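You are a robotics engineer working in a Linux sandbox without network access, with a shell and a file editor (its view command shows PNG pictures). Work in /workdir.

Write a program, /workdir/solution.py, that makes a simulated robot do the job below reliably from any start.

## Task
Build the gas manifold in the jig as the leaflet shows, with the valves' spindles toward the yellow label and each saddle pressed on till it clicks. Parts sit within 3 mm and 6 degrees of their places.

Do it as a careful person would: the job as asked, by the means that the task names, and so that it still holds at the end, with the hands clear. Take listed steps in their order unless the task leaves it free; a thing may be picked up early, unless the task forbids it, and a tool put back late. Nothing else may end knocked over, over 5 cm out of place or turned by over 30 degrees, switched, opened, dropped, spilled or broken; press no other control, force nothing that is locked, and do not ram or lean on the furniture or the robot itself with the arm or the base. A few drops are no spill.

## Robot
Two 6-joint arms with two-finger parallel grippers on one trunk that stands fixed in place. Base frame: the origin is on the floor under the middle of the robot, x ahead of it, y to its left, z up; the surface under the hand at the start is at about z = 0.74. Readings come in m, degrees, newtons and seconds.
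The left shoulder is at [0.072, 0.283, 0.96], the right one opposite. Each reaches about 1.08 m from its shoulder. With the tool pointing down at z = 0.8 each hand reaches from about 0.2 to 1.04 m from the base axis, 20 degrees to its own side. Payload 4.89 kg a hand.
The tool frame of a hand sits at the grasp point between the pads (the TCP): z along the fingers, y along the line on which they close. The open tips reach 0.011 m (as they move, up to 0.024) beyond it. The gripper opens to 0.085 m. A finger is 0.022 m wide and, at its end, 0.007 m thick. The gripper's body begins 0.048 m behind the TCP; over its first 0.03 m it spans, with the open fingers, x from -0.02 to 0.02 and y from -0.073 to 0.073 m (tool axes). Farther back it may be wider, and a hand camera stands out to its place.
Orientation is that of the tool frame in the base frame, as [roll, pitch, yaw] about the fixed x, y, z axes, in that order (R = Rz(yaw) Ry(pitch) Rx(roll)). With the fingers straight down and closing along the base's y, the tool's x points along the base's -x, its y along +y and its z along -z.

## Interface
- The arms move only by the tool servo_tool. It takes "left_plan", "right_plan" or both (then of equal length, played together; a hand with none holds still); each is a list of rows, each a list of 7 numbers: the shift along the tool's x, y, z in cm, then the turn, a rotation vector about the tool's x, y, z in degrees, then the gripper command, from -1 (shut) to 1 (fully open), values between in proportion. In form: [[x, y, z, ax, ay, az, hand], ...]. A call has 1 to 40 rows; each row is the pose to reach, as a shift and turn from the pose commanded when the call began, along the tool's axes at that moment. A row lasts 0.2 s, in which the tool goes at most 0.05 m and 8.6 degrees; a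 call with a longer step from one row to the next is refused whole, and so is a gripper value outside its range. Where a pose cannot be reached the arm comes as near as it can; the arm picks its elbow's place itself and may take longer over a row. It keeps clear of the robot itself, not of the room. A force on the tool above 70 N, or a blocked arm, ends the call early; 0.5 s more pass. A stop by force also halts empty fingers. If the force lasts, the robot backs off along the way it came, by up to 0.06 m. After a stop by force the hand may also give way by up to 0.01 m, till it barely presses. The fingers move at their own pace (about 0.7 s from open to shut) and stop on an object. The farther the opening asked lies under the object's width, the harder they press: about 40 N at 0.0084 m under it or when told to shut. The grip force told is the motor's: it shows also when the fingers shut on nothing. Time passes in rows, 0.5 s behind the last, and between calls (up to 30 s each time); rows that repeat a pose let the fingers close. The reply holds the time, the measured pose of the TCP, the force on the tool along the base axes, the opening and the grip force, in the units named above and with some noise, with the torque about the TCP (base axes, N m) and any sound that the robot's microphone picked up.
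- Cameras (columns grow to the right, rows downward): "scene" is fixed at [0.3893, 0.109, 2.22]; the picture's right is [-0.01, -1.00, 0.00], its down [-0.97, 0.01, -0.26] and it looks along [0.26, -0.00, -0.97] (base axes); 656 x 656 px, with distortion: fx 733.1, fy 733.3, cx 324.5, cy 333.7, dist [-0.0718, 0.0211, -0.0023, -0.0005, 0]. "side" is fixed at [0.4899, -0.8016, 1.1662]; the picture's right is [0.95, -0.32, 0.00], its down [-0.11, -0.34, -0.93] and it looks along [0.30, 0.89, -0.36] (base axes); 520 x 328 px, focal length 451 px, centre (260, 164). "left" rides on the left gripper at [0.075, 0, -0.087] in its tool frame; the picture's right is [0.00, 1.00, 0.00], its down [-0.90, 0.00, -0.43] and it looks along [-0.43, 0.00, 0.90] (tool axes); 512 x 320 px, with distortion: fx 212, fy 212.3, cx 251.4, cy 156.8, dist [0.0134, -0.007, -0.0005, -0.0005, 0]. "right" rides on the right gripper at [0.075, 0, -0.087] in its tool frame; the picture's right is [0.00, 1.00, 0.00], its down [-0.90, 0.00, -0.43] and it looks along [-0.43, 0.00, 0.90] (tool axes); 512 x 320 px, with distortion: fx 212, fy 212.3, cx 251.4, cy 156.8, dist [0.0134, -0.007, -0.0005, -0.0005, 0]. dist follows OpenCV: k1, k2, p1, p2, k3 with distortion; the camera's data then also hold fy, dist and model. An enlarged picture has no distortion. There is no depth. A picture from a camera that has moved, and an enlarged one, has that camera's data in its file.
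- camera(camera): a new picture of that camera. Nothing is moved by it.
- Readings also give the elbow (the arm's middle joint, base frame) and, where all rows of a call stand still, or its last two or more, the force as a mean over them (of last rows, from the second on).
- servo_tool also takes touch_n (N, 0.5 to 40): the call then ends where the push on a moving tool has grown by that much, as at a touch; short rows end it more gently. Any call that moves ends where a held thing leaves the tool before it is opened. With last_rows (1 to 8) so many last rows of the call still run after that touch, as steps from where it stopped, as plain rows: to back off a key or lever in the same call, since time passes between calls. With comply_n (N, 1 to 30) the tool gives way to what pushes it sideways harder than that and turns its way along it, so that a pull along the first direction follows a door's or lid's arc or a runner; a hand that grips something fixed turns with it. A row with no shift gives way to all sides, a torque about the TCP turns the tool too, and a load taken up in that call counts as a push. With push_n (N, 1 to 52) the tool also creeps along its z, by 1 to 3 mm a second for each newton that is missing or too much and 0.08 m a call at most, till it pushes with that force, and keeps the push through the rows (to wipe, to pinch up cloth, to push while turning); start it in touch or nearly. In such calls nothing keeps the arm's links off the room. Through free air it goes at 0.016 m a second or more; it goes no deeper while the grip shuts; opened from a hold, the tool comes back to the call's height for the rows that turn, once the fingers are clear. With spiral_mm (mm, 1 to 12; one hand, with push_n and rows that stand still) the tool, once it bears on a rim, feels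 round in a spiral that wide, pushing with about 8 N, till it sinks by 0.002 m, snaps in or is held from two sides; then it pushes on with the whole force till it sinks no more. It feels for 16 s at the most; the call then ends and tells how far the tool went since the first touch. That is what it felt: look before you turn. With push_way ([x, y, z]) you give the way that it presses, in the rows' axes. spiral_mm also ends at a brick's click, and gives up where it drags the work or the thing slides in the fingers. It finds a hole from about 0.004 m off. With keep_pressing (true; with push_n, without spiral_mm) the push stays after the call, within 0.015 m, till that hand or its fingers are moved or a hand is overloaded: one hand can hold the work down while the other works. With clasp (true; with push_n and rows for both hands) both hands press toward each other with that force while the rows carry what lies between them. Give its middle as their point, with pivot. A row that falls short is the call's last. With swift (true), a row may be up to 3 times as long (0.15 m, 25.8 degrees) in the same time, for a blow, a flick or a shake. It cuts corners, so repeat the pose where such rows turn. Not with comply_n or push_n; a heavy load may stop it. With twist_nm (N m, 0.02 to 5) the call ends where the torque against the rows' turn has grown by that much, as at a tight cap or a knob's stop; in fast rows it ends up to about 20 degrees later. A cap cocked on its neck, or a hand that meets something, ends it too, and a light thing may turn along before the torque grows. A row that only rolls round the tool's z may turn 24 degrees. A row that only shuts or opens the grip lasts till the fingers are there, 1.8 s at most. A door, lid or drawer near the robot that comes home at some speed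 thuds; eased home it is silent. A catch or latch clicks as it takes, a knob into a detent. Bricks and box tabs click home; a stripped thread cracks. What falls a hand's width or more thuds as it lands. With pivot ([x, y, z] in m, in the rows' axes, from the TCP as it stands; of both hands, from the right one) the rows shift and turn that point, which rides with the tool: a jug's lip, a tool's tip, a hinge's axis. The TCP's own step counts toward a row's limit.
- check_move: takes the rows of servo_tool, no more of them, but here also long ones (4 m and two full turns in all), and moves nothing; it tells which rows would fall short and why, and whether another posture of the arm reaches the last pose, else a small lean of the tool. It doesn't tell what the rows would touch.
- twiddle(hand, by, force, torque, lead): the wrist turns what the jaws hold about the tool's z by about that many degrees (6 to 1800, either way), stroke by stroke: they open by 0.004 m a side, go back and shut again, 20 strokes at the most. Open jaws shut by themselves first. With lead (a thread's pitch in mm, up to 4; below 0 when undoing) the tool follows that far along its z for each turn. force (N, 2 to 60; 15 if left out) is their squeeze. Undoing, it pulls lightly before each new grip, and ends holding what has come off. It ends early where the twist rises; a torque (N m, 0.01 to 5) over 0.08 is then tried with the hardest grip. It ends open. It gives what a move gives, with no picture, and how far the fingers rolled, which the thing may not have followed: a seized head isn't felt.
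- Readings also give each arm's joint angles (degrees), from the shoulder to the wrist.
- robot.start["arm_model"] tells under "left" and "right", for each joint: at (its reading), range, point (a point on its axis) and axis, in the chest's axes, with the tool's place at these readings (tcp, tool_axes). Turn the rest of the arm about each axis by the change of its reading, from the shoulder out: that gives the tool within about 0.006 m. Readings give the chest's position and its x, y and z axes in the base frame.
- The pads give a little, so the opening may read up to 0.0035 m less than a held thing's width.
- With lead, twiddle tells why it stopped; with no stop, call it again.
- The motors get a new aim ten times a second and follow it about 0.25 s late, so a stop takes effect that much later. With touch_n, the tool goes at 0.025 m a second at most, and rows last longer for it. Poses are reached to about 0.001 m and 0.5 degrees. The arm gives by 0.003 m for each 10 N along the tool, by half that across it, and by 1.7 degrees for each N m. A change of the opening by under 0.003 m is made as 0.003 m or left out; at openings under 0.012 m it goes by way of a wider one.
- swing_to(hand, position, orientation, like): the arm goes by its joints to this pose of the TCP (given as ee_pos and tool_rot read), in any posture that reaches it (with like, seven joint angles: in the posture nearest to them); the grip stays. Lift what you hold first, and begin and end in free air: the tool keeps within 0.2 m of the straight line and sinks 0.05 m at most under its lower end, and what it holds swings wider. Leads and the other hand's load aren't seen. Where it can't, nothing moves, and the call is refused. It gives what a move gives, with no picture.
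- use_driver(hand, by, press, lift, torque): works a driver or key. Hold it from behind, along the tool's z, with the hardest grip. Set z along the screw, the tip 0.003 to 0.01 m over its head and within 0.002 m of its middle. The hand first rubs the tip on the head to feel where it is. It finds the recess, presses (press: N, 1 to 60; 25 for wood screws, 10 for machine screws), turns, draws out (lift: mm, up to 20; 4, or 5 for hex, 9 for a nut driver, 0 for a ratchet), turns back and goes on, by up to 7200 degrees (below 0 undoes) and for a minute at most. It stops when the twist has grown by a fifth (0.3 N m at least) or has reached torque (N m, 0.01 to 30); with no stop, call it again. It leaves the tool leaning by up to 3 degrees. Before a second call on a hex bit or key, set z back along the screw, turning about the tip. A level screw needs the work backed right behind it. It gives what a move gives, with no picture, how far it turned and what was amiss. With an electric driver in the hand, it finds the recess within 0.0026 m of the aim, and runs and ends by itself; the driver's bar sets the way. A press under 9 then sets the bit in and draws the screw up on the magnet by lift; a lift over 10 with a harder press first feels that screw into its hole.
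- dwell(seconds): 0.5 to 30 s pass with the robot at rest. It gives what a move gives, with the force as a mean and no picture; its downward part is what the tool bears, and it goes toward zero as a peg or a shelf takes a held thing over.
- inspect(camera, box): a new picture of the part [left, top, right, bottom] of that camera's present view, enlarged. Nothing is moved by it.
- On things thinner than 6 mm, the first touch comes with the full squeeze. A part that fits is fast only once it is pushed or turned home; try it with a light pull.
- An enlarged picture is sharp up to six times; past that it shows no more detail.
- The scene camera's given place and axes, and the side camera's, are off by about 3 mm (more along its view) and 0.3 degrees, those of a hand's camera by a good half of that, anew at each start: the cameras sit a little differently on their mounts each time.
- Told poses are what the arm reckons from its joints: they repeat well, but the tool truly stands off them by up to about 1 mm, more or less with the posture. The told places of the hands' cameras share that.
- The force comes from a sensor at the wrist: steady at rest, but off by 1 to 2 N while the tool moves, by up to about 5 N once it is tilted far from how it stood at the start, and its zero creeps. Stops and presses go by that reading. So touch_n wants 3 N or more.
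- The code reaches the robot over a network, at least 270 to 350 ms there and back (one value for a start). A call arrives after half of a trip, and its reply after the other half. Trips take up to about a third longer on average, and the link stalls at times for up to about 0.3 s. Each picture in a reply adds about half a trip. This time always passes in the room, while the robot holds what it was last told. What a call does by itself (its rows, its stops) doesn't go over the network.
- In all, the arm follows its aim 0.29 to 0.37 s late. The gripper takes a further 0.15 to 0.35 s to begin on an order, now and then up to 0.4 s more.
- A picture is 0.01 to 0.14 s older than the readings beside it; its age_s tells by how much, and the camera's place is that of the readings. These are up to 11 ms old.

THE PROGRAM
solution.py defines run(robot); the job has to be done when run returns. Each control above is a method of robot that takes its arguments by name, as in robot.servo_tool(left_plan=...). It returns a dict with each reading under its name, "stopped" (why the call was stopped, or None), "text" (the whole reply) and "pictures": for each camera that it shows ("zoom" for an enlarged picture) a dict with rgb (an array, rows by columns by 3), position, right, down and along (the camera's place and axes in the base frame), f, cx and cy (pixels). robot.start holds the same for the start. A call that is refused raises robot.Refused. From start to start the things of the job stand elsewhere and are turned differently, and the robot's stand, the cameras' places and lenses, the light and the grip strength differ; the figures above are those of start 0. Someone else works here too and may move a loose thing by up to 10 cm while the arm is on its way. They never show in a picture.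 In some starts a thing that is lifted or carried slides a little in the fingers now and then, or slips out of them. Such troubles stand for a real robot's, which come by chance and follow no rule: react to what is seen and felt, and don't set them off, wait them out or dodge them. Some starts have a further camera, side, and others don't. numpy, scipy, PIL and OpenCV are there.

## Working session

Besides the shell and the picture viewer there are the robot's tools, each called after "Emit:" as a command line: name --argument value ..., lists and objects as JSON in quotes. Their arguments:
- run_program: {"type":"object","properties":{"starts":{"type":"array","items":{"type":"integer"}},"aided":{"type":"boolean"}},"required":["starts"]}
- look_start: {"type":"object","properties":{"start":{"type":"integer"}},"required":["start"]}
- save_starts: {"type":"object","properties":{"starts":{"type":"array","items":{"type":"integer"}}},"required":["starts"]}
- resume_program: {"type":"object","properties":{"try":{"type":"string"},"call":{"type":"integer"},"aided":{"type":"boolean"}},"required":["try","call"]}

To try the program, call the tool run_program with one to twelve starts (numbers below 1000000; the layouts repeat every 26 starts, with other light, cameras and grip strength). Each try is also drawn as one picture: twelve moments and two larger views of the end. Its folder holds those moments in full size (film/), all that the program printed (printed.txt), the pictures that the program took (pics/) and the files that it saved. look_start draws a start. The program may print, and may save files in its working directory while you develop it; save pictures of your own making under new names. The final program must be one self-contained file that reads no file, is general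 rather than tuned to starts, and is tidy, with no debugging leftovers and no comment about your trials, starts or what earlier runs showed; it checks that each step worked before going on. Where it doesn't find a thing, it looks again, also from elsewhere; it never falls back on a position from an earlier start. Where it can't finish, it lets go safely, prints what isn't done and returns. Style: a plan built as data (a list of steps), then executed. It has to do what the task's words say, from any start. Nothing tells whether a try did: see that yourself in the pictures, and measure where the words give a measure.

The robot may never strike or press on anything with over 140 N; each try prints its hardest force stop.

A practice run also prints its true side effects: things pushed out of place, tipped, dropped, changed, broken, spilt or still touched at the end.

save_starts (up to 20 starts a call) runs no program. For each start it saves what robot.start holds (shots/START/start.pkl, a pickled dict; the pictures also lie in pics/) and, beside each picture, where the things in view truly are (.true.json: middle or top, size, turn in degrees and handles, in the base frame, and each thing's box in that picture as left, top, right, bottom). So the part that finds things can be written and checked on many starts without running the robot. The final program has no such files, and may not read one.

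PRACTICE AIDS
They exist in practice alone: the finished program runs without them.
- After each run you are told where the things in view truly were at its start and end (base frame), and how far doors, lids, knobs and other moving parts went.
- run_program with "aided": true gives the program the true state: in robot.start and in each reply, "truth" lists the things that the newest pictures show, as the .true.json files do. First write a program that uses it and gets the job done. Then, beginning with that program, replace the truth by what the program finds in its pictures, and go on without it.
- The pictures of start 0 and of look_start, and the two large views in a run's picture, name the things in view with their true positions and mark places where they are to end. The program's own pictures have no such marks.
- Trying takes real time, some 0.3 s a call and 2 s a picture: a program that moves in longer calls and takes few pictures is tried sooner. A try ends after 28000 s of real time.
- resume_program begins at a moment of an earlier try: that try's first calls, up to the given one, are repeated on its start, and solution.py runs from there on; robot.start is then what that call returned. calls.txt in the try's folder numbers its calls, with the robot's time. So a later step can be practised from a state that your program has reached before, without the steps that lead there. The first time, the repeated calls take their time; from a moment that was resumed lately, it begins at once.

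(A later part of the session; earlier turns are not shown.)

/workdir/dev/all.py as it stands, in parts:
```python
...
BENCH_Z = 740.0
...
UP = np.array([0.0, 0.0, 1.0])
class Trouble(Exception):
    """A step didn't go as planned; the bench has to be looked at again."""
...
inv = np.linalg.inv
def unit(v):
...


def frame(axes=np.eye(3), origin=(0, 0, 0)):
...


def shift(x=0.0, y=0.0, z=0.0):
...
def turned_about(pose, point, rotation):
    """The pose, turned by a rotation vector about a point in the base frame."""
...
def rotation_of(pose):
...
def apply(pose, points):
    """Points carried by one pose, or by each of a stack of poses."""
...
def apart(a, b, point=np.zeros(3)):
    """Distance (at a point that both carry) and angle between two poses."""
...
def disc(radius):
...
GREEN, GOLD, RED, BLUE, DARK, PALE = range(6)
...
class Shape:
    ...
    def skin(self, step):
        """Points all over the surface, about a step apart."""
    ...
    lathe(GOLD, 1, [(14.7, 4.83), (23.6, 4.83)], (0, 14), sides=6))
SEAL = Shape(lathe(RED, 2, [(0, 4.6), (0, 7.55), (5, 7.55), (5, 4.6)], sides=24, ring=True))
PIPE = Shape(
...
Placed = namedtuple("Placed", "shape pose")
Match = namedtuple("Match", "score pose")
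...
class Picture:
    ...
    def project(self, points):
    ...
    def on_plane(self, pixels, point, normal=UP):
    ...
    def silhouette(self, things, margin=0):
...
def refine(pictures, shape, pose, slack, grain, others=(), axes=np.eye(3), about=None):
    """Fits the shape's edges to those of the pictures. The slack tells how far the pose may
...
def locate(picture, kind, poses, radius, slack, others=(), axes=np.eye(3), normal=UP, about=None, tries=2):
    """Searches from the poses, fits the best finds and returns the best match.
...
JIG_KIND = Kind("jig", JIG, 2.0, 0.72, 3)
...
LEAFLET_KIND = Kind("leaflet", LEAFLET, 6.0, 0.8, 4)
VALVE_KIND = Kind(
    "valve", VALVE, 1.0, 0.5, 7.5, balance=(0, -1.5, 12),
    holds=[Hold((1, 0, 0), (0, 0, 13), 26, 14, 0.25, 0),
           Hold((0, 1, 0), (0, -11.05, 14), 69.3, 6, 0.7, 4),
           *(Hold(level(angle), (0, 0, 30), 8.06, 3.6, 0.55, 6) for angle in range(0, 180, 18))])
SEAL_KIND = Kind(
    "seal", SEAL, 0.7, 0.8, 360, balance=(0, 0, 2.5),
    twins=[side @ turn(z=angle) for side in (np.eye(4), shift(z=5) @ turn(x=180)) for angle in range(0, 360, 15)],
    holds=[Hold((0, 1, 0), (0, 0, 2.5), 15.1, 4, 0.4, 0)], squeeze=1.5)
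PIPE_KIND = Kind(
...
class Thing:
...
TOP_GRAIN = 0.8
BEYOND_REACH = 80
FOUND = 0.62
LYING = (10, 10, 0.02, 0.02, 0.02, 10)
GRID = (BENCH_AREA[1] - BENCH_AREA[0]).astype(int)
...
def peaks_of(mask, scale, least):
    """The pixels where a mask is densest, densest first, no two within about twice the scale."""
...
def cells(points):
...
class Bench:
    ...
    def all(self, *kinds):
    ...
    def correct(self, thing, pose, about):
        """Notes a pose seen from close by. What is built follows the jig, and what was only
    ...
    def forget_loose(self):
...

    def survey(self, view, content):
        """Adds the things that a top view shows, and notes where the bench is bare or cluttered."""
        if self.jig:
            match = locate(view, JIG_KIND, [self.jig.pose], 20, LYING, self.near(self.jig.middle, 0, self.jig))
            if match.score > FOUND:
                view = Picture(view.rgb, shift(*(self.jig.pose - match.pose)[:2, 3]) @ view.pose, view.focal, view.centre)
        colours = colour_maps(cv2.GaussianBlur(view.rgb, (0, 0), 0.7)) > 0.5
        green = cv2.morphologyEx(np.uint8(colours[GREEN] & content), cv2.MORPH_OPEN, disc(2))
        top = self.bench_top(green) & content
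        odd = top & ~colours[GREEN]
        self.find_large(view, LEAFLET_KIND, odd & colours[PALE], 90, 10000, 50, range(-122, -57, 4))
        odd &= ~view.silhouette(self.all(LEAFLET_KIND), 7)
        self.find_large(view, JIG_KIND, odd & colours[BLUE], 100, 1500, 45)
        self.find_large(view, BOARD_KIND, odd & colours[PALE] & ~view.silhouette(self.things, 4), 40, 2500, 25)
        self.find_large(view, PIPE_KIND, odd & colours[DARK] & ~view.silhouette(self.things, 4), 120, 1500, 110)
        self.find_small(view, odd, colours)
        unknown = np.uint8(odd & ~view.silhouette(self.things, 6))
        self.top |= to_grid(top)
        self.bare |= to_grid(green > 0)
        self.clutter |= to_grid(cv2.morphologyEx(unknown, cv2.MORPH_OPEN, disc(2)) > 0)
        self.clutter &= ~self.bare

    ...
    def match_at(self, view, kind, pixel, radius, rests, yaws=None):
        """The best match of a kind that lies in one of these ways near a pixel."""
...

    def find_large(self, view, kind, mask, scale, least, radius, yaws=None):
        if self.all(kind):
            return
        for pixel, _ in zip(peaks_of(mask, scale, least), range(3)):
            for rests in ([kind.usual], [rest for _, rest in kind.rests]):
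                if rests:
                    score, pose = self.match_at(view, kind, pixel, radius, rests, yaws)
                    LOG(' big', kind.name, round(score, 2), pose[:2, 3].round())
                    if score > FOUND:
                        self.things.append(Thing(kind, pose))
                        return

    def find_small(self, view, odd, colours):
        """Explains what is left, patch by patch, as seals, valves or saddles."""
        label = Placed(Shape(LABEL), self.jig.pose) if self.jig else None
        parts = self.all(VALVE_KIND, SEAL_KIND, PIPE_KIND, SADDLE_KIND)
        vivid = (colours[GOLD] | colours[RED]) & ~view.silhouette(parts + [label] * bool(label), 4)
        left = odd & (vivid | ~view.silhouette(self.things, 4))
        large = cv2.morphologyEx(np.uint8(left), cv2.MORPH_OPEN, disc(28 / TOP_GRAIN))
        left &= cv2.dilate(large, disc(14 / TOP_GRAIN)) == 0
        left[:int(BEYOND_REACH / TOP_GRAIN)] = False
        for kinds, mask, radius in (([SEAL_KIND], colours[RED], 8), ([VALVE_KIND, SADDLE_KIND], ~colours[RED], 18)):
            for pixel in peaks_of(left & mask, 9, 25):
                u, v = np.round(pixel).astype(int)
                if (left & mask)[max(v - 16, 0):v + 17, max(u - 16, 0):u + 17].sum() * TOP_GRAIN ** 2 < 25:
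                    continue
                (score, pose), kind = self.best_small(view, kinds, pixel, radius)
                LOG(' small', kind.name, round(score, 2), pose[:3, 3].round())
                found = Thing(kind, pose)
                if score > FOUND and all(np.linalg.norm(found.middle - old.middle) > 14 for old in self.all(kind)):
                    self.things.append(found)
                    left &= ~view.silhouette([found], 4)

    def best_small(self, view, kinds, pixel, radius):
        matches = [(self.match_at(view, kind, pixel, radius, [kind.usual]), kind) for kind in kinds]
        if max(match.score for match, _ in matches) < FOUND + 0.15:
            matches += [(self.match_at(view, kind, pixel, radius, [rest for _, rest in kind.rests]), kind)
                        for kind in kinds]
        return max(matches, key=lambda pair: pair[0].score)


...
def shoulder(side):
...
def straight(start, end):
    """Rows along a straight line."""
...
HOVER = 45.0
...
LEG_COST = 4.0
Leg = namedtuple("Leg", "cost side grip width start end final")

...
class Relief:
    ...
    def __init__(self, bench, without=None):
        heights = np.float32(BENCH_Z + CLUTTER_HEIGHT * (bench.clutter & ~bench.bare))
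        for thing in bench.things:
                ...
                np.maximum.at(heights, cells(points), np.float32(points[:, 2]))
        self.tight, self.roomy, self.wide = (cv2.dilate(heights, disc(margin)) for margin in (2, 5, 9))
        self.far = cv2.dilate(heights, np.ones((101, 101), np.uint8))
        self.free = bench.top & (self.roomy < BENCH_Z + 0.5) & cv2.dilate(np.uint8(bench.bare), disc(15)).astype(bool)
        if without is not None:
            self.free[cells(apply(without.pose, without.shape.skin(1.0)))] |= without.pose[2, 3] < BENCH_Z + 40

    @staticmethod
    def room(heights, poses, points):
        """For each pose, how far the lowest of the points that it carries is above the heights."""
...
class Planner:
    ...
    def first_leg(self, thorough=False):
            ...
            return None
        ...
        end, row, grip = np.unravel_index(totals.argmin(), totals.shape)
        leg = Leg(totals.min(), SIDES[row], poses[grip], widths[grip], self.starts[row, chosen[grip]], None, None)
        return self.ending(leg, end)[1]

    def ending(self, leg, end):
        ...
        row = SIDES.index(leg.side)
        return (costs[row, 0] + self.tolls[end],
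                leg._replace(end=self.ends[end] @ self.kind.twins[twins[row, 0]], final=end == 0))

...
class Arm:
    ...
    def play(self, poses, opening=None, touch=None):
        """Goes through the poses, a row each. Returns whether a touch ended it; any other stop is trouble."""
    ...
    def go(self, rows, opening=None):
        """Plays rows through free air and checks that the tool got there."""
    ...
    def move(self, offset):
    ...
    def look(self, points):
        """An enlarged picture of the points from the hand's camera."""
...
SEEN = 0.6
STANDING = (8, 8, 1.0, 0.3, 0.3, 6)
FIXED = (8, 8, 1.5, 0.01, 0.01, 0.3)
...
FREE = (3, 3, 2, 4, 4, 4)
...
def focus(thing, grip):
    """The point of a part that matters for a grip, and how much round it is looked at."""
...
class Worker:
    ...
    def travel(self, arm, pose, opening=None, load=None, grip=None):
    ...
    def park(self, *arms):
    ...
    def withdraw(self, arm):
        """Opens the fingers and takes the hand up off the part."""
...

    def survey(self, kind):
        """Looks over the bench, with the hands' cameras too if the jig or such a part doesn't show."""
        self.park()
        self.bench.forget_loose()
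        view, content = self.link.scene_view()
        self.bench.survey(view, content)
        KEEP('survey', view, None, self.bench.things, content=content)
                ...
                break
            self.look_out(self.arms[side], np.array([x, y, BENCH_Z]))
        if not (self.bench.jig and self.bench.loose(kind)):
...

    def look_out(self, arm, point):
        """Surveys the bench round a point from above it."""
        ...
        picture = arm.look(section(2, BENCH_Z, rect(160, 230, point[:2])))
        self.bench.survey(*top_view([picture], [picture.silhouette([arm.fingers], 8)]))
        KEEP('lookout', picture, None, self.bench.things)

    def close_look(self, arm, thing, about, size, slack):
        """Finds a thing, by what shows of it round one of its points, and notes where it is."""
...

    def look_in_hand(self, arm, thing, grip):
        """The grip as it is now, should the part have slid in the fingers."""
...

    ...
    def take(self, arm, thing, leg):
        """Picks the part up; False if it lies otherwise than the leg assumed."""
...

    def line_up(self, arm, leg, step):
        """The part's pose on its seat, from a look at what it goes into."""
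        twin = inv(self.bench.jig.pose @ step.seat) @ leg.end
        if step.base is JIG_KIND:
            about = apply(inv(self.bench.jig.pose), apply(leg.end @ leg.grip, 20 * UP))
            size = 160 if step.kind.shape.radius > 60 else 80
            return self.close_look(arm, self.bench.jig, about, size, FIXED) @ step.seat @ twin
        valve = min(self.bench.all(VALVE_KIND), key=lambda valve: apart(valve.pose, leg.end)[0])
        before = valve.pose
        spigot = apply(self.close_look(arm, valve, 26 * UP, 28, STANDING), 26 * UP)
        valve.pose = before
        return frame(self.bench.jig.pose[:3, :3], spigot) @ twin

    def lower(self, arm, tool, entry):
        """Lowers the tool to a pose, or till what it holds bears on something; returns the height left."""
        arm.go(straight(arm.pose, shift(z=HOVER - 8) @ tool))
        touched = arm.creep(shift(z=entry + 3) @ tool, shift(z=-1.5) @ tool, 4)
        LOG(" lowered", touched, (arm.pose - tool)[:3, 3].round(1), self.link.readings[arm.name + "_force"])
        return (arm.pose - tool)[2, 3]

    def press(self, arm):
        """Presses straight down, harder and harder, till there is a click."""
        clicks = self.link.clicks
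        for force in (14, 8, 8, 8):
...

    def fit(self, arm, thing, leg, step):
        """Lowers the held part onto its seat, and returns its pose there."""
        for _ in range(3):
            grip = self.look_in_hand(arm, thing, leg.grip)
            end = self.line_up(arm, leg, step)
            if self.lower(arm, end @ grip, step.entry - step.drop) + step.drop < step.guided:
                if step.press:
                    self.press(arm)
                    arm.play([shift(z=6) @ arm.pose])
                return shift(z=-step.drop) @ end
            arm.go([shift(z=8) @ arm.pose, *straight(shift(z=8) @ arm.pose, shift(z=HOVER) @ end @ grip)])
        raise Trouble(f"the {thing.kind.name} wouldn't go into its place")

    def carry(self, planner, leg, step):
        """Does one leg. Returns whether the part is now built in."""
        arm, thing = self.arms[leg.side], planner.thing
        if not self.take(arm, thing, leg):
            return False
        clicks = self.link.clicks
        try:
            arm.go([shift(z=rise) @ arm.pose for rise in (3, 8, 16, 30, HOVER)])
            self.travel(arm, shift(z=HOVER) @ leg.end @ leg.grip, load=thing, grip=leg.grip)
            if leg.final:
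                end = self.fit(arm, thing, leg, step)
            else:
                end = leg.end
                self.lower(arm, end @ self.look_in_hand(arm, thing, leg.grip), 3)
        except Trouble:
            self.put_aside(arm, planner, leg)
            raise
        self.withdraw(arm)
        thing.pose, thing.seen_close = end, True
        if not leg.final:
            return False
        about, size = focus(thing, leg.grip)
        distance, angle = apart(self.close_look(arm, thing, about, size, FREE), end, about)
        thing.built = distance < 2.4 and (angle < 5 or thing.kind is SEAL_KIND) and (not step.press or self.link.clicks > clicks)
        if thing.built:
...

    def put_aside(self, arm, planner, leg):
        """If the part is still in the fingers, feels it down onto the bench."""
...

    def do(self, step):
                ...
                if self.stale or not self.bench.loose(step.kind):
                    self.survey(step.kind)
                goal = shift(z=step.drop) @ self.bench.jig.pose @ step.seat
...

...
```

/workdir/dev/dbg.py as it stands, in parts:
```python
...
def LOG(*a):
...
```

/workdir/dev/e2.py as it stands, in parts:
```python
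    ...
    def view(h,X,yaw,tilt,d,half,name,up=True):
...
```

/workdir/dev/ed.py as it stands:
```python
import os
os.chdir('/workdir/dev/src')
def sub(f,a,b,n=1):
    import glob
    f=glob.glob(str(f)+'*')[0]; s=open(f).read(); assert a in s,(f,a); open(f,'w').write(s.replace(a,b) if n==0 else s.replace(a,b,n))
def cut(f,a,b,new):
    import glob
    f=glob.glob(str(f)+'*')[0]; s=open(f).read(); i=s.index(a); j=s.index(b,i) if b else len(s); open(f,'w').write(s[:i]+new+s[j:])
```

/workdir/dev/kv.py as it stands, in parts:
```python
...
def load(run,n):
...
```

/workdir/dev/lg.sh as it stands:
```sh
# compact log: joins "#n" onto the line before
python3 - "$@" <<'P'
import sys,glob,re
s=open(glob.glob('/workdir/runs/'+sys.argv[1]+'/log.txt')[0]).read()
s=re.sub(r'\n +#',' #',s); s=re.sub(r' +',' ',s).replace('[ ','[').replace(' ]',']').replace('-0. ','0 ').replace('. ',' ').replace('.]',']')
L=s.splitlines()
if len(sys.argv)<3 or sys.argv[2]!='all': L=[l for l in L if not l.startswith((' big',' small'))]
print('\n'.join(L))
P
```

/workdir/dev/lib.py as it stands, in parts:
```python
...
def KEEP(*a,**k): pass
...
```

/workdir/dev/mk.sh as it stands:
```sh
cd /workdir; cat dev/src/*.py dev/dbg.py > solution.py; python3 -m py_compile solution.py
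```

View /workdir/v/a.png

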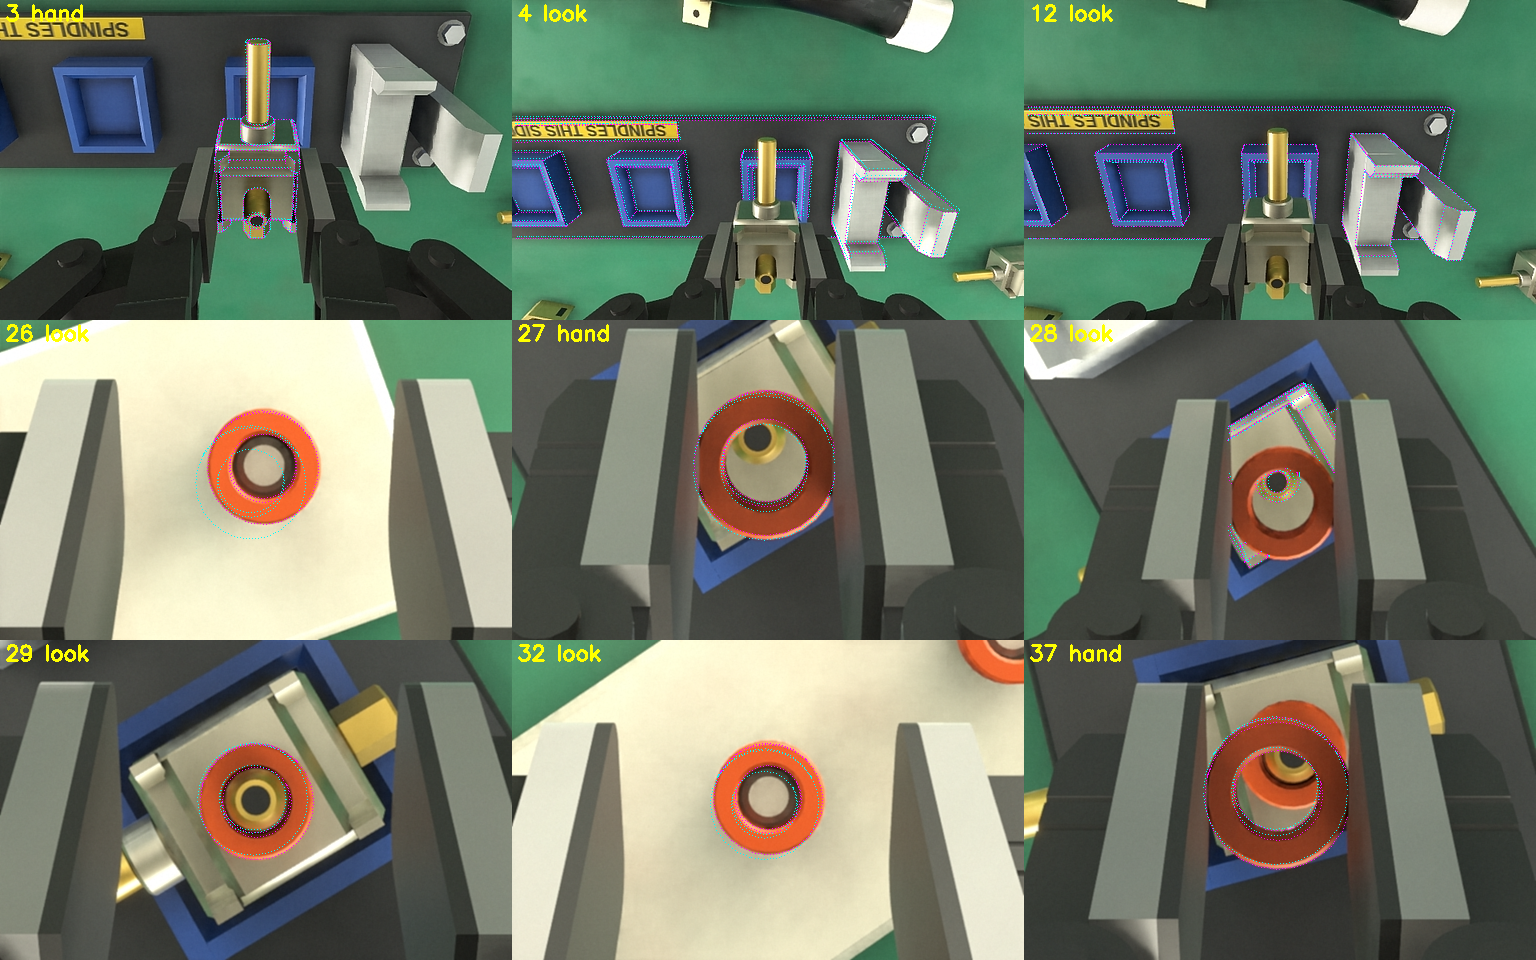

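```bash
cd /workdir && cat > dev/c4.py <<'EOF'
exec(open('/workdir/dev/kv.py').read().split("if __name__")[0])
from scipy.ndimage import map_coordinates
for run,n,z in (('012_start0',26,760),('012_start0',32,760),('012_start0',34,760),('012_start0',36,760),('012_start1',35,760),('012_start0',29,782),('012_start0',30,782)):
    d=load('/workdir/runs/'+run,n); p=d['pic']; T=d['T'].pose
    top=apply(T,np.array([0,0,2.5]))+[0,0,2.5]
    c=p.on_plane(p.project(top),(z+5)*UP)
    r=np.arange(3,10,0.02); out=[]
    for a in np.radians(np.arange(0,360,10)):
        uv=p.project(c+np.outer(r,[np.cos(a),np.sin(a),0]))
        red=map_coordinates(p.rgb[...,0]-p.rgb[...,2],uv.T[::-1],order=1)
        g=gaussian_filter1d(red,5,order=1)
        out.append((r[:150][g[:150].argmax()],r[150:][g[150:].argmin()]))
    out=np.array(out); dia=(out[:18]+out[18:])
    v=unit(p.eye-c)
    print(run,n,'view',np.degrees(np.arccos(v[2])).round(),'dist',np.linalg.norm(p.eye-c).round(),'inner',np.percentile(dia[:,0],[10,50,90]).round(2),'outer',np.percentile(dia[:,1],[10,50,90]).round(2))
EOF
python3 dev/c4.py
```

```text
012_start0 26 view 5.0 dist 175.0 inner [8.59 8.69 9.35] outer [15.06 15.47 15.59]
012_start0 32 view 4.0 dist 177.0 inner [8.63 8.71 9.38] outer [15.11 15.53 15.64]
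012_start0 34 view 4.0 dist 173.0 inner [8.65 8.7  8.76] outer [15.36 15.52 15.58]
012_start0 36 view 4.0 dist 172.0 inner [8.63 8.72 8.76] outer [15.46 15.49 15.58]
012_start1 35 view 15.0 dist 174.0 inner [8.71 8.74 8.78] outer [15.39 15.86 16.23]
012_start0 29 view 3.0 dist 179.0 inner [9.49 9.85 9.9 ] outer [15.56 15.6  15.63]
012_start0 30 view 24.0 dist 169.0 inner [8.23 9.16 9.94] outer [15.58 15.6  15.66]
```

```bash
cd /workdir && cat > /tmp/e.py <<'EOF'
exec(open('/workdir/dev/ed.py').read())
sub(20,"[(0, 4.6), (0, 7.55), (5, 7.55), (5, 4.6)]","[(0, 4.4), (0, 7.8), (5, 7.8), (5, 4.4)]")
sub(40,"(0, 0, 2.5), 15.1, 4, 0.4, 0)], squeeze=1.5)","(0, 0, 2.5), 15.6, 4, 0.55, 0)], squeeze=2)")
cut(50,"        for pixel, _ in zip(peaks_of(mask, scale, least), range(3)):","    def find_small",'''        best = Match(FOUND, None)
        for rests in filter(None, ([kind.usual], [rest for _, rest in kind.rests])):
            for pixel, _ in zip(peaks_of(mask, scale, least), range(4)):
                if best.score < SURE:
                    best = max(best, self.match_at(view, kind, pixel, radius, rests, yaws), key=lambda match: match.score)
        LOG(' big', kind.name, round(best.score, 2), best.pose is not None and best.pose[:2, 3].round())
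        if best.pose is not None:
            self.things.append(Thing(kind, best.pose))

''')
sub(50,"FOUND = 0.62\n","FOUND, SURE = 0.62, 0.8\n")
sub(50,"< FOUND + 0.15:","< SURE:")
sub(50,"        odd &= ~view.silhouette(self.all(LEAFLET_KIND), 7)\n","        sought = odd & ~view.silhouette(self.all(LEAFLET_KIND), 7)\n        sought[:int(BEYOND_REACH / TOP_GRAIN)] = False\n")
sub(50,"JIG_KIND, odd &","JIG_KIND, sought &");sub(50,"BOARD_KIND, odd &","BOARD_KIND, sought &");sub(50,"PIPE_KIND, odd &","PIPE_KIND, sought &")
sub(50,"self.find_small(view, odd, colours)","self.find_small(view, sought, colours)")
sub(50,"        left &= cv2.dilate(large, disc(14 / TOP_GRAIN)) == 0\n        left[:int(BEYOND_REACH / TOP_GRAIN)] = False\n","        left &= colours[RED] | (cv2.dilate(large, disc(14 / TOP_GRAIN)) == 0)\n")
sub(50,"    def survey(self, view, content):\n        \"\"\"Adds the things that a top view shows, and notes where the bench is bare or cluttered.\"\"\"",
"    def survey(self, view, content, step):\n        \"\"\"Adds the things that a top view shows, and notes where the bench is bare or cluttered.\"\"\"")
sub(50,"""view.focal, view.centre)
        colours =""","""view.focal, view.centre)
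                self.find_seated(view, step)
        colours =""")
sub(50,"    def find_large(",'''    def find_seated(self, view, step):
        """Notes a part that has come onto the step's seat without having been checked."""
        seated = Thing(step.kind, self.jig.pose @ step.seat)
        others = self.near(seated.middle, seated.shape.radius)
        if not any(thing.kind is step.kind and not thing.built for thing in others):
            score, seated.pose = locate(view, step.kind, [seated.pose], 3, LYING, others)
            LOG(" seated?", round(score, 2))
            if score > FOUND:
                self.things.append(seated)

    def find_large(''')
# planner
sub(70,'''        self.tight, self.roomy''','''        if without is not None:
            points = apply(without.pose, without.shape.skin(0.7))
            under = cells(points)
            heights[under] = np.where(abs(heights[under] - points[:, 2].min()) < 2.5, BENCH_Z, heights[under])
        self.tight, self.roomy''')
sub(70,'"cost side grip width start end final"','"cost side grip width start end twin final"')
sub(70,"self.starts[row, chosen[grip]], None, None)","self.starts[row, chosen[grip]], None, None, None)")
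sub(70,'''        return (costs[row, 0] + self.tolls[end],
                leg._replace(end=self.ends[end] @ self.kind.twins[twins[row, 0]], final=end == 0))''','''        twin = self.kind.twins[twins[row, 0]]
        return costs[row, 0] + self.tolls[end], leg._replace(end=self.ends[end] @ twin, twin=twin, final=end == 0)''')
# work
sub(90,"def survey(self, kind):","def survey(self, step):")
sub(90,'''        self.park()
        self.bench.forget_loose()''','''        kind = step.kind
        self.park()
        self.bench.forget_loose()''')
sub(90,"self.bench.survey(view, content)","self.bench.survey(view, content, step)")
sub(90,"np.array([x, y, BENCH_Z]))","np.array([x, y, BENCH_Z]), step)")
sub(90,"def look_out(self, arm, point):","def look_out(self, arm, point, step):")
sub(90,"[picture.silhouette([arm.fingers], 8)]))","[picture.silhouette([arm.fingers], 8)]), step)")
sub(90,"self.survey(step.kind)","self.survey(step)")
cut(90,"    def close_look(","    def look_in_hand",'''    def close_look(self, arm, thing, about, size, slack, satisfies=lambda pose: True):
        """Finds a thing, by what shows of it round one of its points, and notes where it is.
        Unless the first look satisfies, there is a second one from elsewhere."""
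        point = apply(thing.pose, about)
        radius = 8 if thing.seen_close else 16
        turns = (0, -7, 7) if thing.shape.radius < 60 and thing.kind.yaw_step < 360 and not thing.built else (0,)
        poses = [turned_about(thing.pose, point, angle * UP) for angle in turns]
        near = self.bench.near(point, size + 20, but=thing)
        pictures, matches = [], []
        for again in (False, True):
            if again:
                arm.move(25 * UP + 45 * unit((shoulder(arm.side) - point) * [1, 1, 0]))
            pictures.append(arm.look(point + (size + radius) * np.concatenate([np.eye(3), -np.eye(3)]) * [1, 1, 0.5]))
            matches.append(locate(pictures[-1], thing.kind, poses, radius, slack, [arm.fingers, *near], about=about))
            score, pose = max(matches, key=lambda match: match.score)
            if again and min(match.score for match in matches) > SEEN:
                pose = refine(pictures, thing.shape, pose, FREE if slack is FREE else slack, 2 * thing.kind.grain, near, about=about)
            LOG(" look", thing.kind.name, round(matches[-1].score, 2), (apply(pose, about) - point).round(1), rotation_of(pose @ inv(thing.pose)).round(1))
            KEEP("look", pictures[-1], Placed(thing.shape, pose), [arm.fingers, *near], prior=thing.pose, about=about)
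            if score > SEEN and (again or satisfies(pose)):
                self.bench.correct(thing, pose, about)
                return pose
        raise Trouble(f"the {thing.kind.name} isn't where it was")

''')
sub(90,"FREE if slack is FREE else slack","slack")
cut(90,"    def line_up(","    def lower(",'''    def line_up(self, arm, leg, step):
        """The part's seat, from a look at what it goes into."""
        jig = self.bench.jig
        if step.base is JIG_KIND:
            about = apply(step.seat @ leg.twin @ leg.grip, 20 * UP)
            return self.close_look(arm, jig, about, 160 if step.kind.shape.radius > 60 else 80, FIXED) @ step.seat
        valve = min(self.bench.all(VALVE_KIND), key=lambda valve: apart(valve.pose, jig.pose @ step.seat)[0])
        before = valve.pose
        spigot = apply(self.close_look(arm, valve, 26 * UP, 28, STANDING), 26 * UP)
        valve.pose = before
        return frame(jig.pose[:3, :3], spigot)

    def is_seated(self, arm, thing, seat, grip):
        """Looks whether the part lies on its seat."""
        about, size = focus(thing, grip)

        def home(pose):
            distance, angle = apart(pose, seat, about)
            return distance < 2.4 and angle < (12 if thing.kind is SEAL_KIND else 5)

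        return home(self.close_look(arm, thing, about, size, FREE, home))

''')
cut(90,"    def fit(","    def put_aside",'''    def fit(self, arm, thing, leg, step):
        """Lowers the held part onto its seat, and returns its pose there."""
        for _ in range(3):
            grip = self.look_in_hand(arm, thing, leg.grip)
            end = self.line_up(arm, leg, step) @ leg.twin
            if self.lower(arm, shift(z=step.drop) @ end @ grip, step.entry - step.drop) + step.drop < step.guided:
                if step.press:
                    self.press(arm)
                    arm.play([shift(z=6) @ arm.pose])
                return end
            arm.go([shift(z=8) @ arm.pose, *straight(shift(z=8) @ arm.pose, shift(z=HOVER) @ end @ grip)])
        raise Trouble(f"the {thing.kind.name} wouldn't go into its place")

    def carry(self, planner, leg, step):
        """Does one leg. Returns whether the part is now built in."""
        arm, thing = self.arms[leg.side], planner.thing
        if not self.take(arm, thing, leg):
            return False
        clicks = self.link.clicks
        end = shift(z=step.drop) @ self.bench.jig.pose @ step.seat @ leg.twin if leg.final else leg.end
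        try:
            arm.go([shift(z=rise) @ arm.pose for rise in (3, 8, 16, 30, HOVER)])
            self.travel(arm, shift(z=HOVER) @ end @ leg.grip, load=thing, grip=leg.grip)
            if leg.final:
                end = self.fit(arm, thing, leg, step)
            else:
                self.lower(arm, end @ self.look_in_hand(arm, thing, leg.grip), 3)
        except Trouble:
            self.put_aside(arm, planner, leg)
            raise
        self.withdraw(arm)
        thing.pose, thing.seen_close = end, True
        if leg.final and self.is_seated(arm, thing, end, leg.grip) and (not step.press or self.link.clicks > clicks):
            thing.pose, thing.built = end, True
        return thing.built

''')
EOF
python3 /tmp/e.py && sh dev/mk.sh
```

```text
(no output)
```

Emit:
run_program --starts '[0,1]'

```text
start 0: the program ran to its end; ended at 903 s after 382 calls; force stops 0; side effects: none; picture: runs/013_start0/film.png
truly, at the start (base frame, m): short manifold pipe middle [0.698, 0.062, 0.769], turned 78.0 degrees; clip-on valve middle [1.06, 0.408, 0.758], turned -36.0 degrees; valve seal middle [0.943, -0.229, 0.762], turned -100.0 degrees; clip-on valve middle [0.727, 0.382, 0.758], turned 63.0 degrees; valve seal middle [0.936, -0.271, 0.762], turned -100.0 degrees; clip-on valve middle [0.891, 0.565, 0.758], turned -138.0 degrees; valve seal middle [0.928, -0.312, 0.762], turned -100.0 degrees; clip-on valve middle [0.897, 0.378, 0.758], turned 7.0 degrees; valve seal middle [0.921, -0.353, 0.762], turned -100.0 degrees; spring saddle middle [0.682, -0.208, 0.748], turned 107.0 degrees; spring saddle middle [0.951, 0.029, 0.748], turned 62.0 degrees; spring saddle middle [0.92, -0.029, 0.748], turned 4.0 degrees;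 spring saddle middle [0.935, -0.126, 0.748], turned 115.0 degrees; seal board middle [0.932, -0.291, 0.751], turned -100.0 degrees
truly, at the end (base frame, m): short manifold pipe middle [0.705, 0.028, 0.797], turned 37.0 degrees; clip-on valve middle [0.819, -0.013, 0.774], turned -90.0 degrees; valve seal middle [0.83, -0.013, 0.784], turned 35.0 degrees; clip-on valve middle [0.581, -0.07, 0.756], turned 37.0 degrees; valve seal middle [0.635, -0.017, 0.768], turned 157.0 degrees; clip-on valve middle [0.7, 0.018, 0.758], turned 31.0 degrees; valve seal middle [0.576, -0.063, 0.768], turned 10.0 degrees; clip-on valve middle [0.641, -0.026, 0.758], turned 38.0 degrees; valve seal middle [0.695, 0.028, 0.768], turned -170.0 degrees; spring saddle middle [0.576, -0.063, 0.775], turned -143.0 degrees; spring saddle middle [0.634, -0.017, 0.775], turned 37.0 degrees; spring saddle middle [0.83, 0.063, 0.771], turned -90.0 degrees; spring saddle middle [0.695, 0.027, 0.775], turned -149.0 degrees
pipe on the valves: the pipe isn't in the fingers as it should be
saddle 2 clicked on: the saddle isn't in the fingers as it should be
saddle 3 clicked on: the saddle isn't in the fingers as it should be
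saddle 3 clicked on: the saddle isn't where it was
Stopped: the saddle isn't where it was. Not done: saddle 3 clicked on, saddle 4 clicked on.

start 1: the program ran to its end; ended at 771 s after 311 calls; force stops 1, the hardest at 81 N; side effects: none; picture: runs/013_start1/film.png
truly, at the start (base frame, m): short manifold pipe middle [0.722, -0.045, 0.769], turned -90.0 degrees; clip-on valve middle [1.039, 0.305, 0.758], turned 139.0 degrees; valve seal middle [0.922, -0.248, 0.762], turned -84.0 degrees; clip-on valve middle [0.943, 0.233, 0.758], turned -178.0 degrees; valve seal middle [0.927, -0.29, 0.762], turned -84.0 degrees; clip-on valve middle [0.757, 0.41, 0.758], turned -48.0 degrees; valve seal middle [0.931, -0.332, 0.762], turned -84.0 degrees; clip-on valve middle [0.922, 0.099, 0.758], turned -24.0 degrees; valve seal middle [0.935, -0.374, 0.762], turned -84.0 degrees; spring saddle middle [0.806, -0.309, 0.748], turned -170.0 degrees; spring saddle middle [1.029, -0.294, 0.748], turned -91.0 degrees; spring saddle middle [0.745, -0.445, 0.748], turned 80.0 degrees; spring saddle middle [0.776, -0.372, 0.748], turned -138.0 degrees
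truly, at the end (base frame, m): short manifold pipe middle [0.916, 0.043, 0.764], turned -41.0 degrees; clip-on valve middle [0.819, -0.112, 0.774], turned -90.0 degrees; valve seal middle [0.829, 0.038, 0.784], turned 95.0 degrees; clip-on valve middle [0.819, 0.038, 0.774], turned -90.0 degrees; valve seal middle [0.777, 0.125, 0.774], turned 132.0 degrees; clip-on valve middle [0.769, 0.114, 0.782], turned -41.0 degrees; valve seal middle [0.829, -0.037, 0.784], turned 72.0 degrees; clip-on valve middle [0.818, -0.037, 0.774], turned -90.0 degrees; valve seal middle [0.83, -0.112, 0.784], turned 56.0 degrees; spring saddle middle [0.806, -0.309, 0.748], turned -170.0 degrees; spring saddle middle [0.701, -0.15, 0.755], turned 30.0 degrees; spring saddle middle [0.782, 0.129, 0.776], turned -41.0 degrees; spring saddle middle [0.776, -0.372, 0.748], turned -138.0 degrees
seal 1 on its spigot: the fingers didn't shut on the seal as they should
seal 1 on its spigot: the fingers didn't shut on the seal as they should
seal 2 on its spigot: the fingers didn't shut on the seal as they should
saddle 1 clicked on: stopped in row 14 (left hand): the force on the tool passed its limit at 81 N (the readings are from after the stop); the command
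saddle 1 clicked on: the saddle wouldn't go into its place
Stopped: the saddle wouldn't go into its place. Not done: saddle 1 clicked on, saddle 2 clicked on, saddle 3 clicked on, saddle 4 clicked on.
```

```bash
cd /workdir && sh dev/lg.sh 013_start0 | awk '/seal 1/{p=1} p' | cut -c1-130
```

```text
LEG t 153.6 seal 1 on its spigot R [928 -310] w 15.6 c 2.5 tilt [30 30] 
 look seal 1.22 [1.1 -2.7 -0.8] [-0.1 0 2.8] #18
 shut 15.6 6.9 [-0.4 1 -0.1]
 hand 1.12 [0.5 0.2 2.5] [-0.2 -7.7 -0.2] 15.1 #19
 look valve 1.23 [-0.4 -0.1 0.2] [-0.2 0.1 -0] #20
 lowered False [0 -0.4 -2.4] [-0.5, -0.4, 0.8]
 look seal 1.12 [-0.1 -0.2 -0] [0.2 1.2 0.5] #21
LEG t 189.6 seal 2 on its spigot R [936 -272] w 15.6 c 1.6 tilt [15 15] 
 look seal 1.24 [0.6 -0.1 -0] [0.1 0 0.7] #22
 shut 15.1 39.5 [0.2 0.5 0]
 hand 0.99 [1.7 0.3 -2.1] [-0.1 -13.6 0] 15.1 #23
 look valve 1.15 [0.6 -0.6 0.6] [-0.1 -0.3 0.4] #24
 lowered False [-0.1 0.7 0.5] [-0.7, -0.7, 3.5]
 look seal 1.03 [0.5 1 0.3] [-1.8 0.4 -0.1] #25
LEG t 225.6 seal 3 on its spigot R [922 -354] w 15.6 c 1.3 tilt [15 15] 
 look seal 1.22 [0.2 0.1 -0.2] [0.1 0.1 0.5] #26
 shut 15.6 6.7 [-0.6 0.3 0]
 hand 1.05 [-0.2 0.2 -0] [0.6 -3.5 0.2] 15.1 #27
 look valve 1.09 [0.7 -0.3 -0] [-0.1 0.1 -0.3] #28
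 lowered False [0.5 -0.6 -1.8] [-0.5, 0.5, 0.1]
 look seal 1.05 [-0.1 1 2.2] [-6.9 -2.6 0.3] #29
 look seal 1.06 [0.3 0.3 -0.9] [-5.4 -3.1 -0.5] #30
LEG t 262.2 seal 4 on its spigot R [944 -231] w 15.6 c 1.0 tilt [0 0] 
 look seal 1.19 [0.3 0.1 -1.3] [-0.1 -0.1 -0.6] #31
 shut 15.6 6.0 [-0.1 0.7 -0.7]
 hand 0.95 [0.4 0.2 1.5] [0.3 -4.2 0.1] 15.6 #32
 look valve 1.14 [0.7 -0.5 0.2] [-0.1 -0.1 0.1] #33
 lowered False [-0.1 0.1 -1.3] [0.3, 1.2, -0.5]
 look seal 1.01 [0 0.1 -1.3] [-5.3 -0.3 -1] #34
LEG t 287.6 pipe on the valves L [691 15] w 16.24 c 0.1 tilt [0 0] 
 look pipe 0.89 [-2.6 1.7 -0.3] [0 0 -0.2] #35
 shut 16.8 34.9 [0.3 0.5 -0.2]
 hand 0.58 [-0.5 0 -0.1] [0 -0.1 0.4] 16.8 #36
 aside True 16.8 [830 38 858]
 lowered False [0.5 0.1 0.1] [0.3, 0.8, -0.2]
TROUBLE pipe on the valves: the pipe isn't in the fingers as it should be
 seated? 0.32
LEG t 343.1 pipe on the valves L [702 64] w 16.24 c 0.1 tilt [0 0] 
 look pipe 0.88 [-0.8 0.6 -0.4] [0 0 -0.3] #38
 shut 16.8 40.0 [0.5 0.3 0.4]
 hand 0.67 [-0.4 0.1 -0.3] [0 -0.2 0.2] 16.8 #39
 look jig 0.77 [0.4 0.2 0.3] [0 0 -0] #40
 lowered True [-0.6 0 0] [-0.2, -0.3, -1.7]
 look pipe 0.79 [-0.3 0 -0.3] [-0.4 0.3 -0] #41
LEG t 400.0 saddle 1 clicked on R [675 -194] w 25.6 c 5.7 tilt [-45 45] 
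 look saddle 1.35 [0.2 -1.9 -0.1] [-0.1 0 -0.1] #42
 shut 25.2 36.2 [0.3 -0.2 0]
 hand 0.7 [-3.4 0.2 2.1] [-0.2 7.2 -0.2] 25.2 #43
 look jig 0.62 [-0.7 -0.4 -1] [0 0 0.1] #44
 lowered True [0 0 1.6] [-0.1, -0.6, 1.2]
 press [-0.5, 0.2, 2.0] 816.9
 press [-0.8, -0.5, 1.1] 816.8
 press [-1.0, -0.3, 1.4] 816.9
 press [-0.3, -0.1, 2.0] 816.9
 look saddle 0.82 [0.3 -1 3.8] [-2.9 1.1 3.1] #45
 look saddle 0.79 [0.3 -0.2 1.9] [0.2 0.1 2.7] #46
LEG t 455.0 saddle 1 clicked on L [831 211] w 25.6 c 2.4 tilt [0 0] 
 look saddle 1.02 [-0.3 0.4 0.5] [-0.2 0 -0.2] #47
 shut 25.2 34.0 [-0.2 0.1 -0.3]
 hand 0.79 [0.6 0.3 0.8] [0.3 -0.1 0.2] 25.2 #48
 look jig 0.68 [-0.6 0.6 -0] [0 0 -0] #49
 lowered True [0.5 -0.3 2.1] [0.3, 0.9, 0.3]
 !! ['heard: snap'] stopped in row 10 (left hand): the force on the tool changed by as much as was asked; the commanded pose now l
 press [0.0, 1.0, -1.4] 819.6
 look saddle 0.92 [0.4 0.1 0.9] [0.4 -0.1 0.2] #50
LEG t 499.6 saddle 2 clicked on R [955 41] w 25.6 c 11.5 tilt [-30 60] [700 330]
 look saddle 1.31 [0.1 1.4 0.3] [-0.1 0 0.7] #51
 shut 25.7 36.5 [0.3 0 -0.2]
 hand 0.89 [-1.4 0.2 0.8] [-0.4 1.7 0] 25.7 #52
 lowered False [0.1 -0.1 -0.1] [-0.4, 0.1, 2.7]
LEG t 539.8 saddle 2 clicked on L [700 330] w 25.6 c 2.0 tilt [15 15] 
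 look saddle 1.23 [-0.6 -0.8 0.4] [-0.2 0.1 -0.1] #53
 shut 25.7 36.1 [-0.3 0 0]
 hand 0.59 [0.8 0.3 0.4] [0.4 -0.2 0.3] 25.7 #54
 aside True 25.7 [829 136 851]
 lowered True [-0.3 -0.3 0.5] [-0.9, 0.3, 0.1]
TROUBLE saddle 2 clicked on: the saddle isn't in the fingers as it should be
 seated? 0.38
LEG t 586.2 saddle 2 clicked on L [699 328] w 25.6 c 2.0 tilt [15 15] 
 look saddle 1.24 [0.7 0 0.1] [0 -0.1 -0.8] #56
 shut 25.7 35.7 [0.1 0.4 -0.4]
 hand 0.62 [-0.4 0.1 0.6] [-0.4 -0.7 0.1] 25.7 #57
 look jig 0.76 [0.2 -0.2 0.5] [0 0 -0.1] #58
 lowered True [0.3 -0.7 1.2] [0.3, 0.6, 0.5]
 !! ['heard: snap'] stopped in row 10 (left hand): the force on the tool changed by as much as was asked; the commanded pose now l
 press [1.0, 0.7, -1.0] 808.0
 look saddle 0.91 [0.1 0.5 0.5] [-0.5 0 -1.5] #59
LEG t 644.4 saddle 3 clicked on R [926 -113] w 25.6 c 11.9 tilt [15 15] [700 125]
 look saddle 1.31 [0.7 -0.2 0.4] [-0.2 -0.1 -0.1] #60
 shut 25.7 36.4 [-0.6 0 0.1]
 hand 0.98 [1.4 0.1 0.1] [0.3 0.2 0.1] 25.7 #61
 lowered True [0.2 -0.4 0.5] [-0.2, 1.3, 0.8]
LEG t 691.9 saddle 3 clicked on L [700 125] w 25.6 c 5.4 tilt [60 -30] 
 look saddle 1.32 [0 -0.2 0.4] [-0.1 0.1 0.1] #62
 shut 25.2 34.6 [-0.3 0 0.1]
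 hand 0.61 [0.4 0.2 0.4] [-0.3 -0.2 0.2] 25.2 #63
 look jig 0.63 [-0.3 2.5 2.8] [0 0 0.4] #64
 lowered False [0.4 -0.7 -0.7] [-2.7, -1.2, -0.5]
 !! ['heard: snap'] stopped in row 10 (left hand): the force on the tool changed by as much as was asked; the commanded pose now l
 press [-3.5, -1.8, -1.6] 810.3
 look saddle 0.79 [0.8 -1.8 -1.2] [-12.2 0 -1.2] #65
 look saddle 0.76 [0.7 -4.3 -2.8] [-10.6 0 -1] #66
LEG t 737.2 saddle 3 clicked on L [830 57] w 25.6 c 2.8 tilt [4 15] 
 look saddle 0.95 [-0.4 0.4 2] [0.3 0 0.4] #67
 shut 25.2 35.6 [-0.2 0.5 0]
 hand 0.66 [0.9 0.2 1.7] [0 9.4 0.1] 25.2 #68
 look jig 0.71 [0.4 -2.7 -2.3] [0 0 -0.3] #69
 lowered True [-0.4 -0.5 13.5] [-0.9, 0.2, -3.4]
 hand 0.6 [1.2 0.3 1.4] [0.2 9.9 0.1] 25.2 #70
 aside True 25.2 [830 58 859]
 lowered True [0.1 0 23] [-1.2, 0.6, -3.3]
TROUBLE saddle 3 clicked on: the saddle isn't in the fingers as it should be
 seated? 0.18
LEG t 779.2 saddle 3 clicked on R [935 -26] w 25.6 c 12.9 tilt [-15 -15] [702 -147]
 look saddle 1.32 [0.2 0.3 0.6] [-0.1 0 0.6] #72
 shut 26.0 36.0 [-0.8 0.2 0.2]
 hand 1.11 [1.1 0.2 0.2] [-0.6 0 -0.1] 26.0 #73
 lowered True [-0.5 0.2 0.1] [-1.2, 0.9, -0.1]
LEG t 844.6 saddle 3 clicked on R [702 -147] w 25.6 c 5.4 tilt [60 -30] 
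 look saddle 1.3 [-0.5 0.2 0.2] [-0.3 0 -0.1] #74
 shut 25.2 35.5 [0.4 0.4 0.7]
 hand 0.69 [-4.1 0.2 0.3] [0.3 17.4 0.1] 25.2 #75
 look jig 0.68 [0.7 0 -0.6] [0 0 -0.1] #76
 lowered False [0.2 0.2 -2.1] [-0.9, 0.0, -0.6]
 press [-0.7, -0.5, 0.0] 789.9
 press [-0.9, -0.2, 1.2] 788.2
 press [-0.4, 0.5, 1.2] 788.2
 press [-0.6, 0.3, 1.2] 788.2
 look saddle 0.38 [1 -6.9 -7.5] [-3.2 -0.5 -0.6] #77
 look saddle 0.49 [-3.5 -17.1 -4.6] [-5.2 0.4 -10.5] #78
TROUBLE saddle 3 clicked on: the saddle isn't where it was
```

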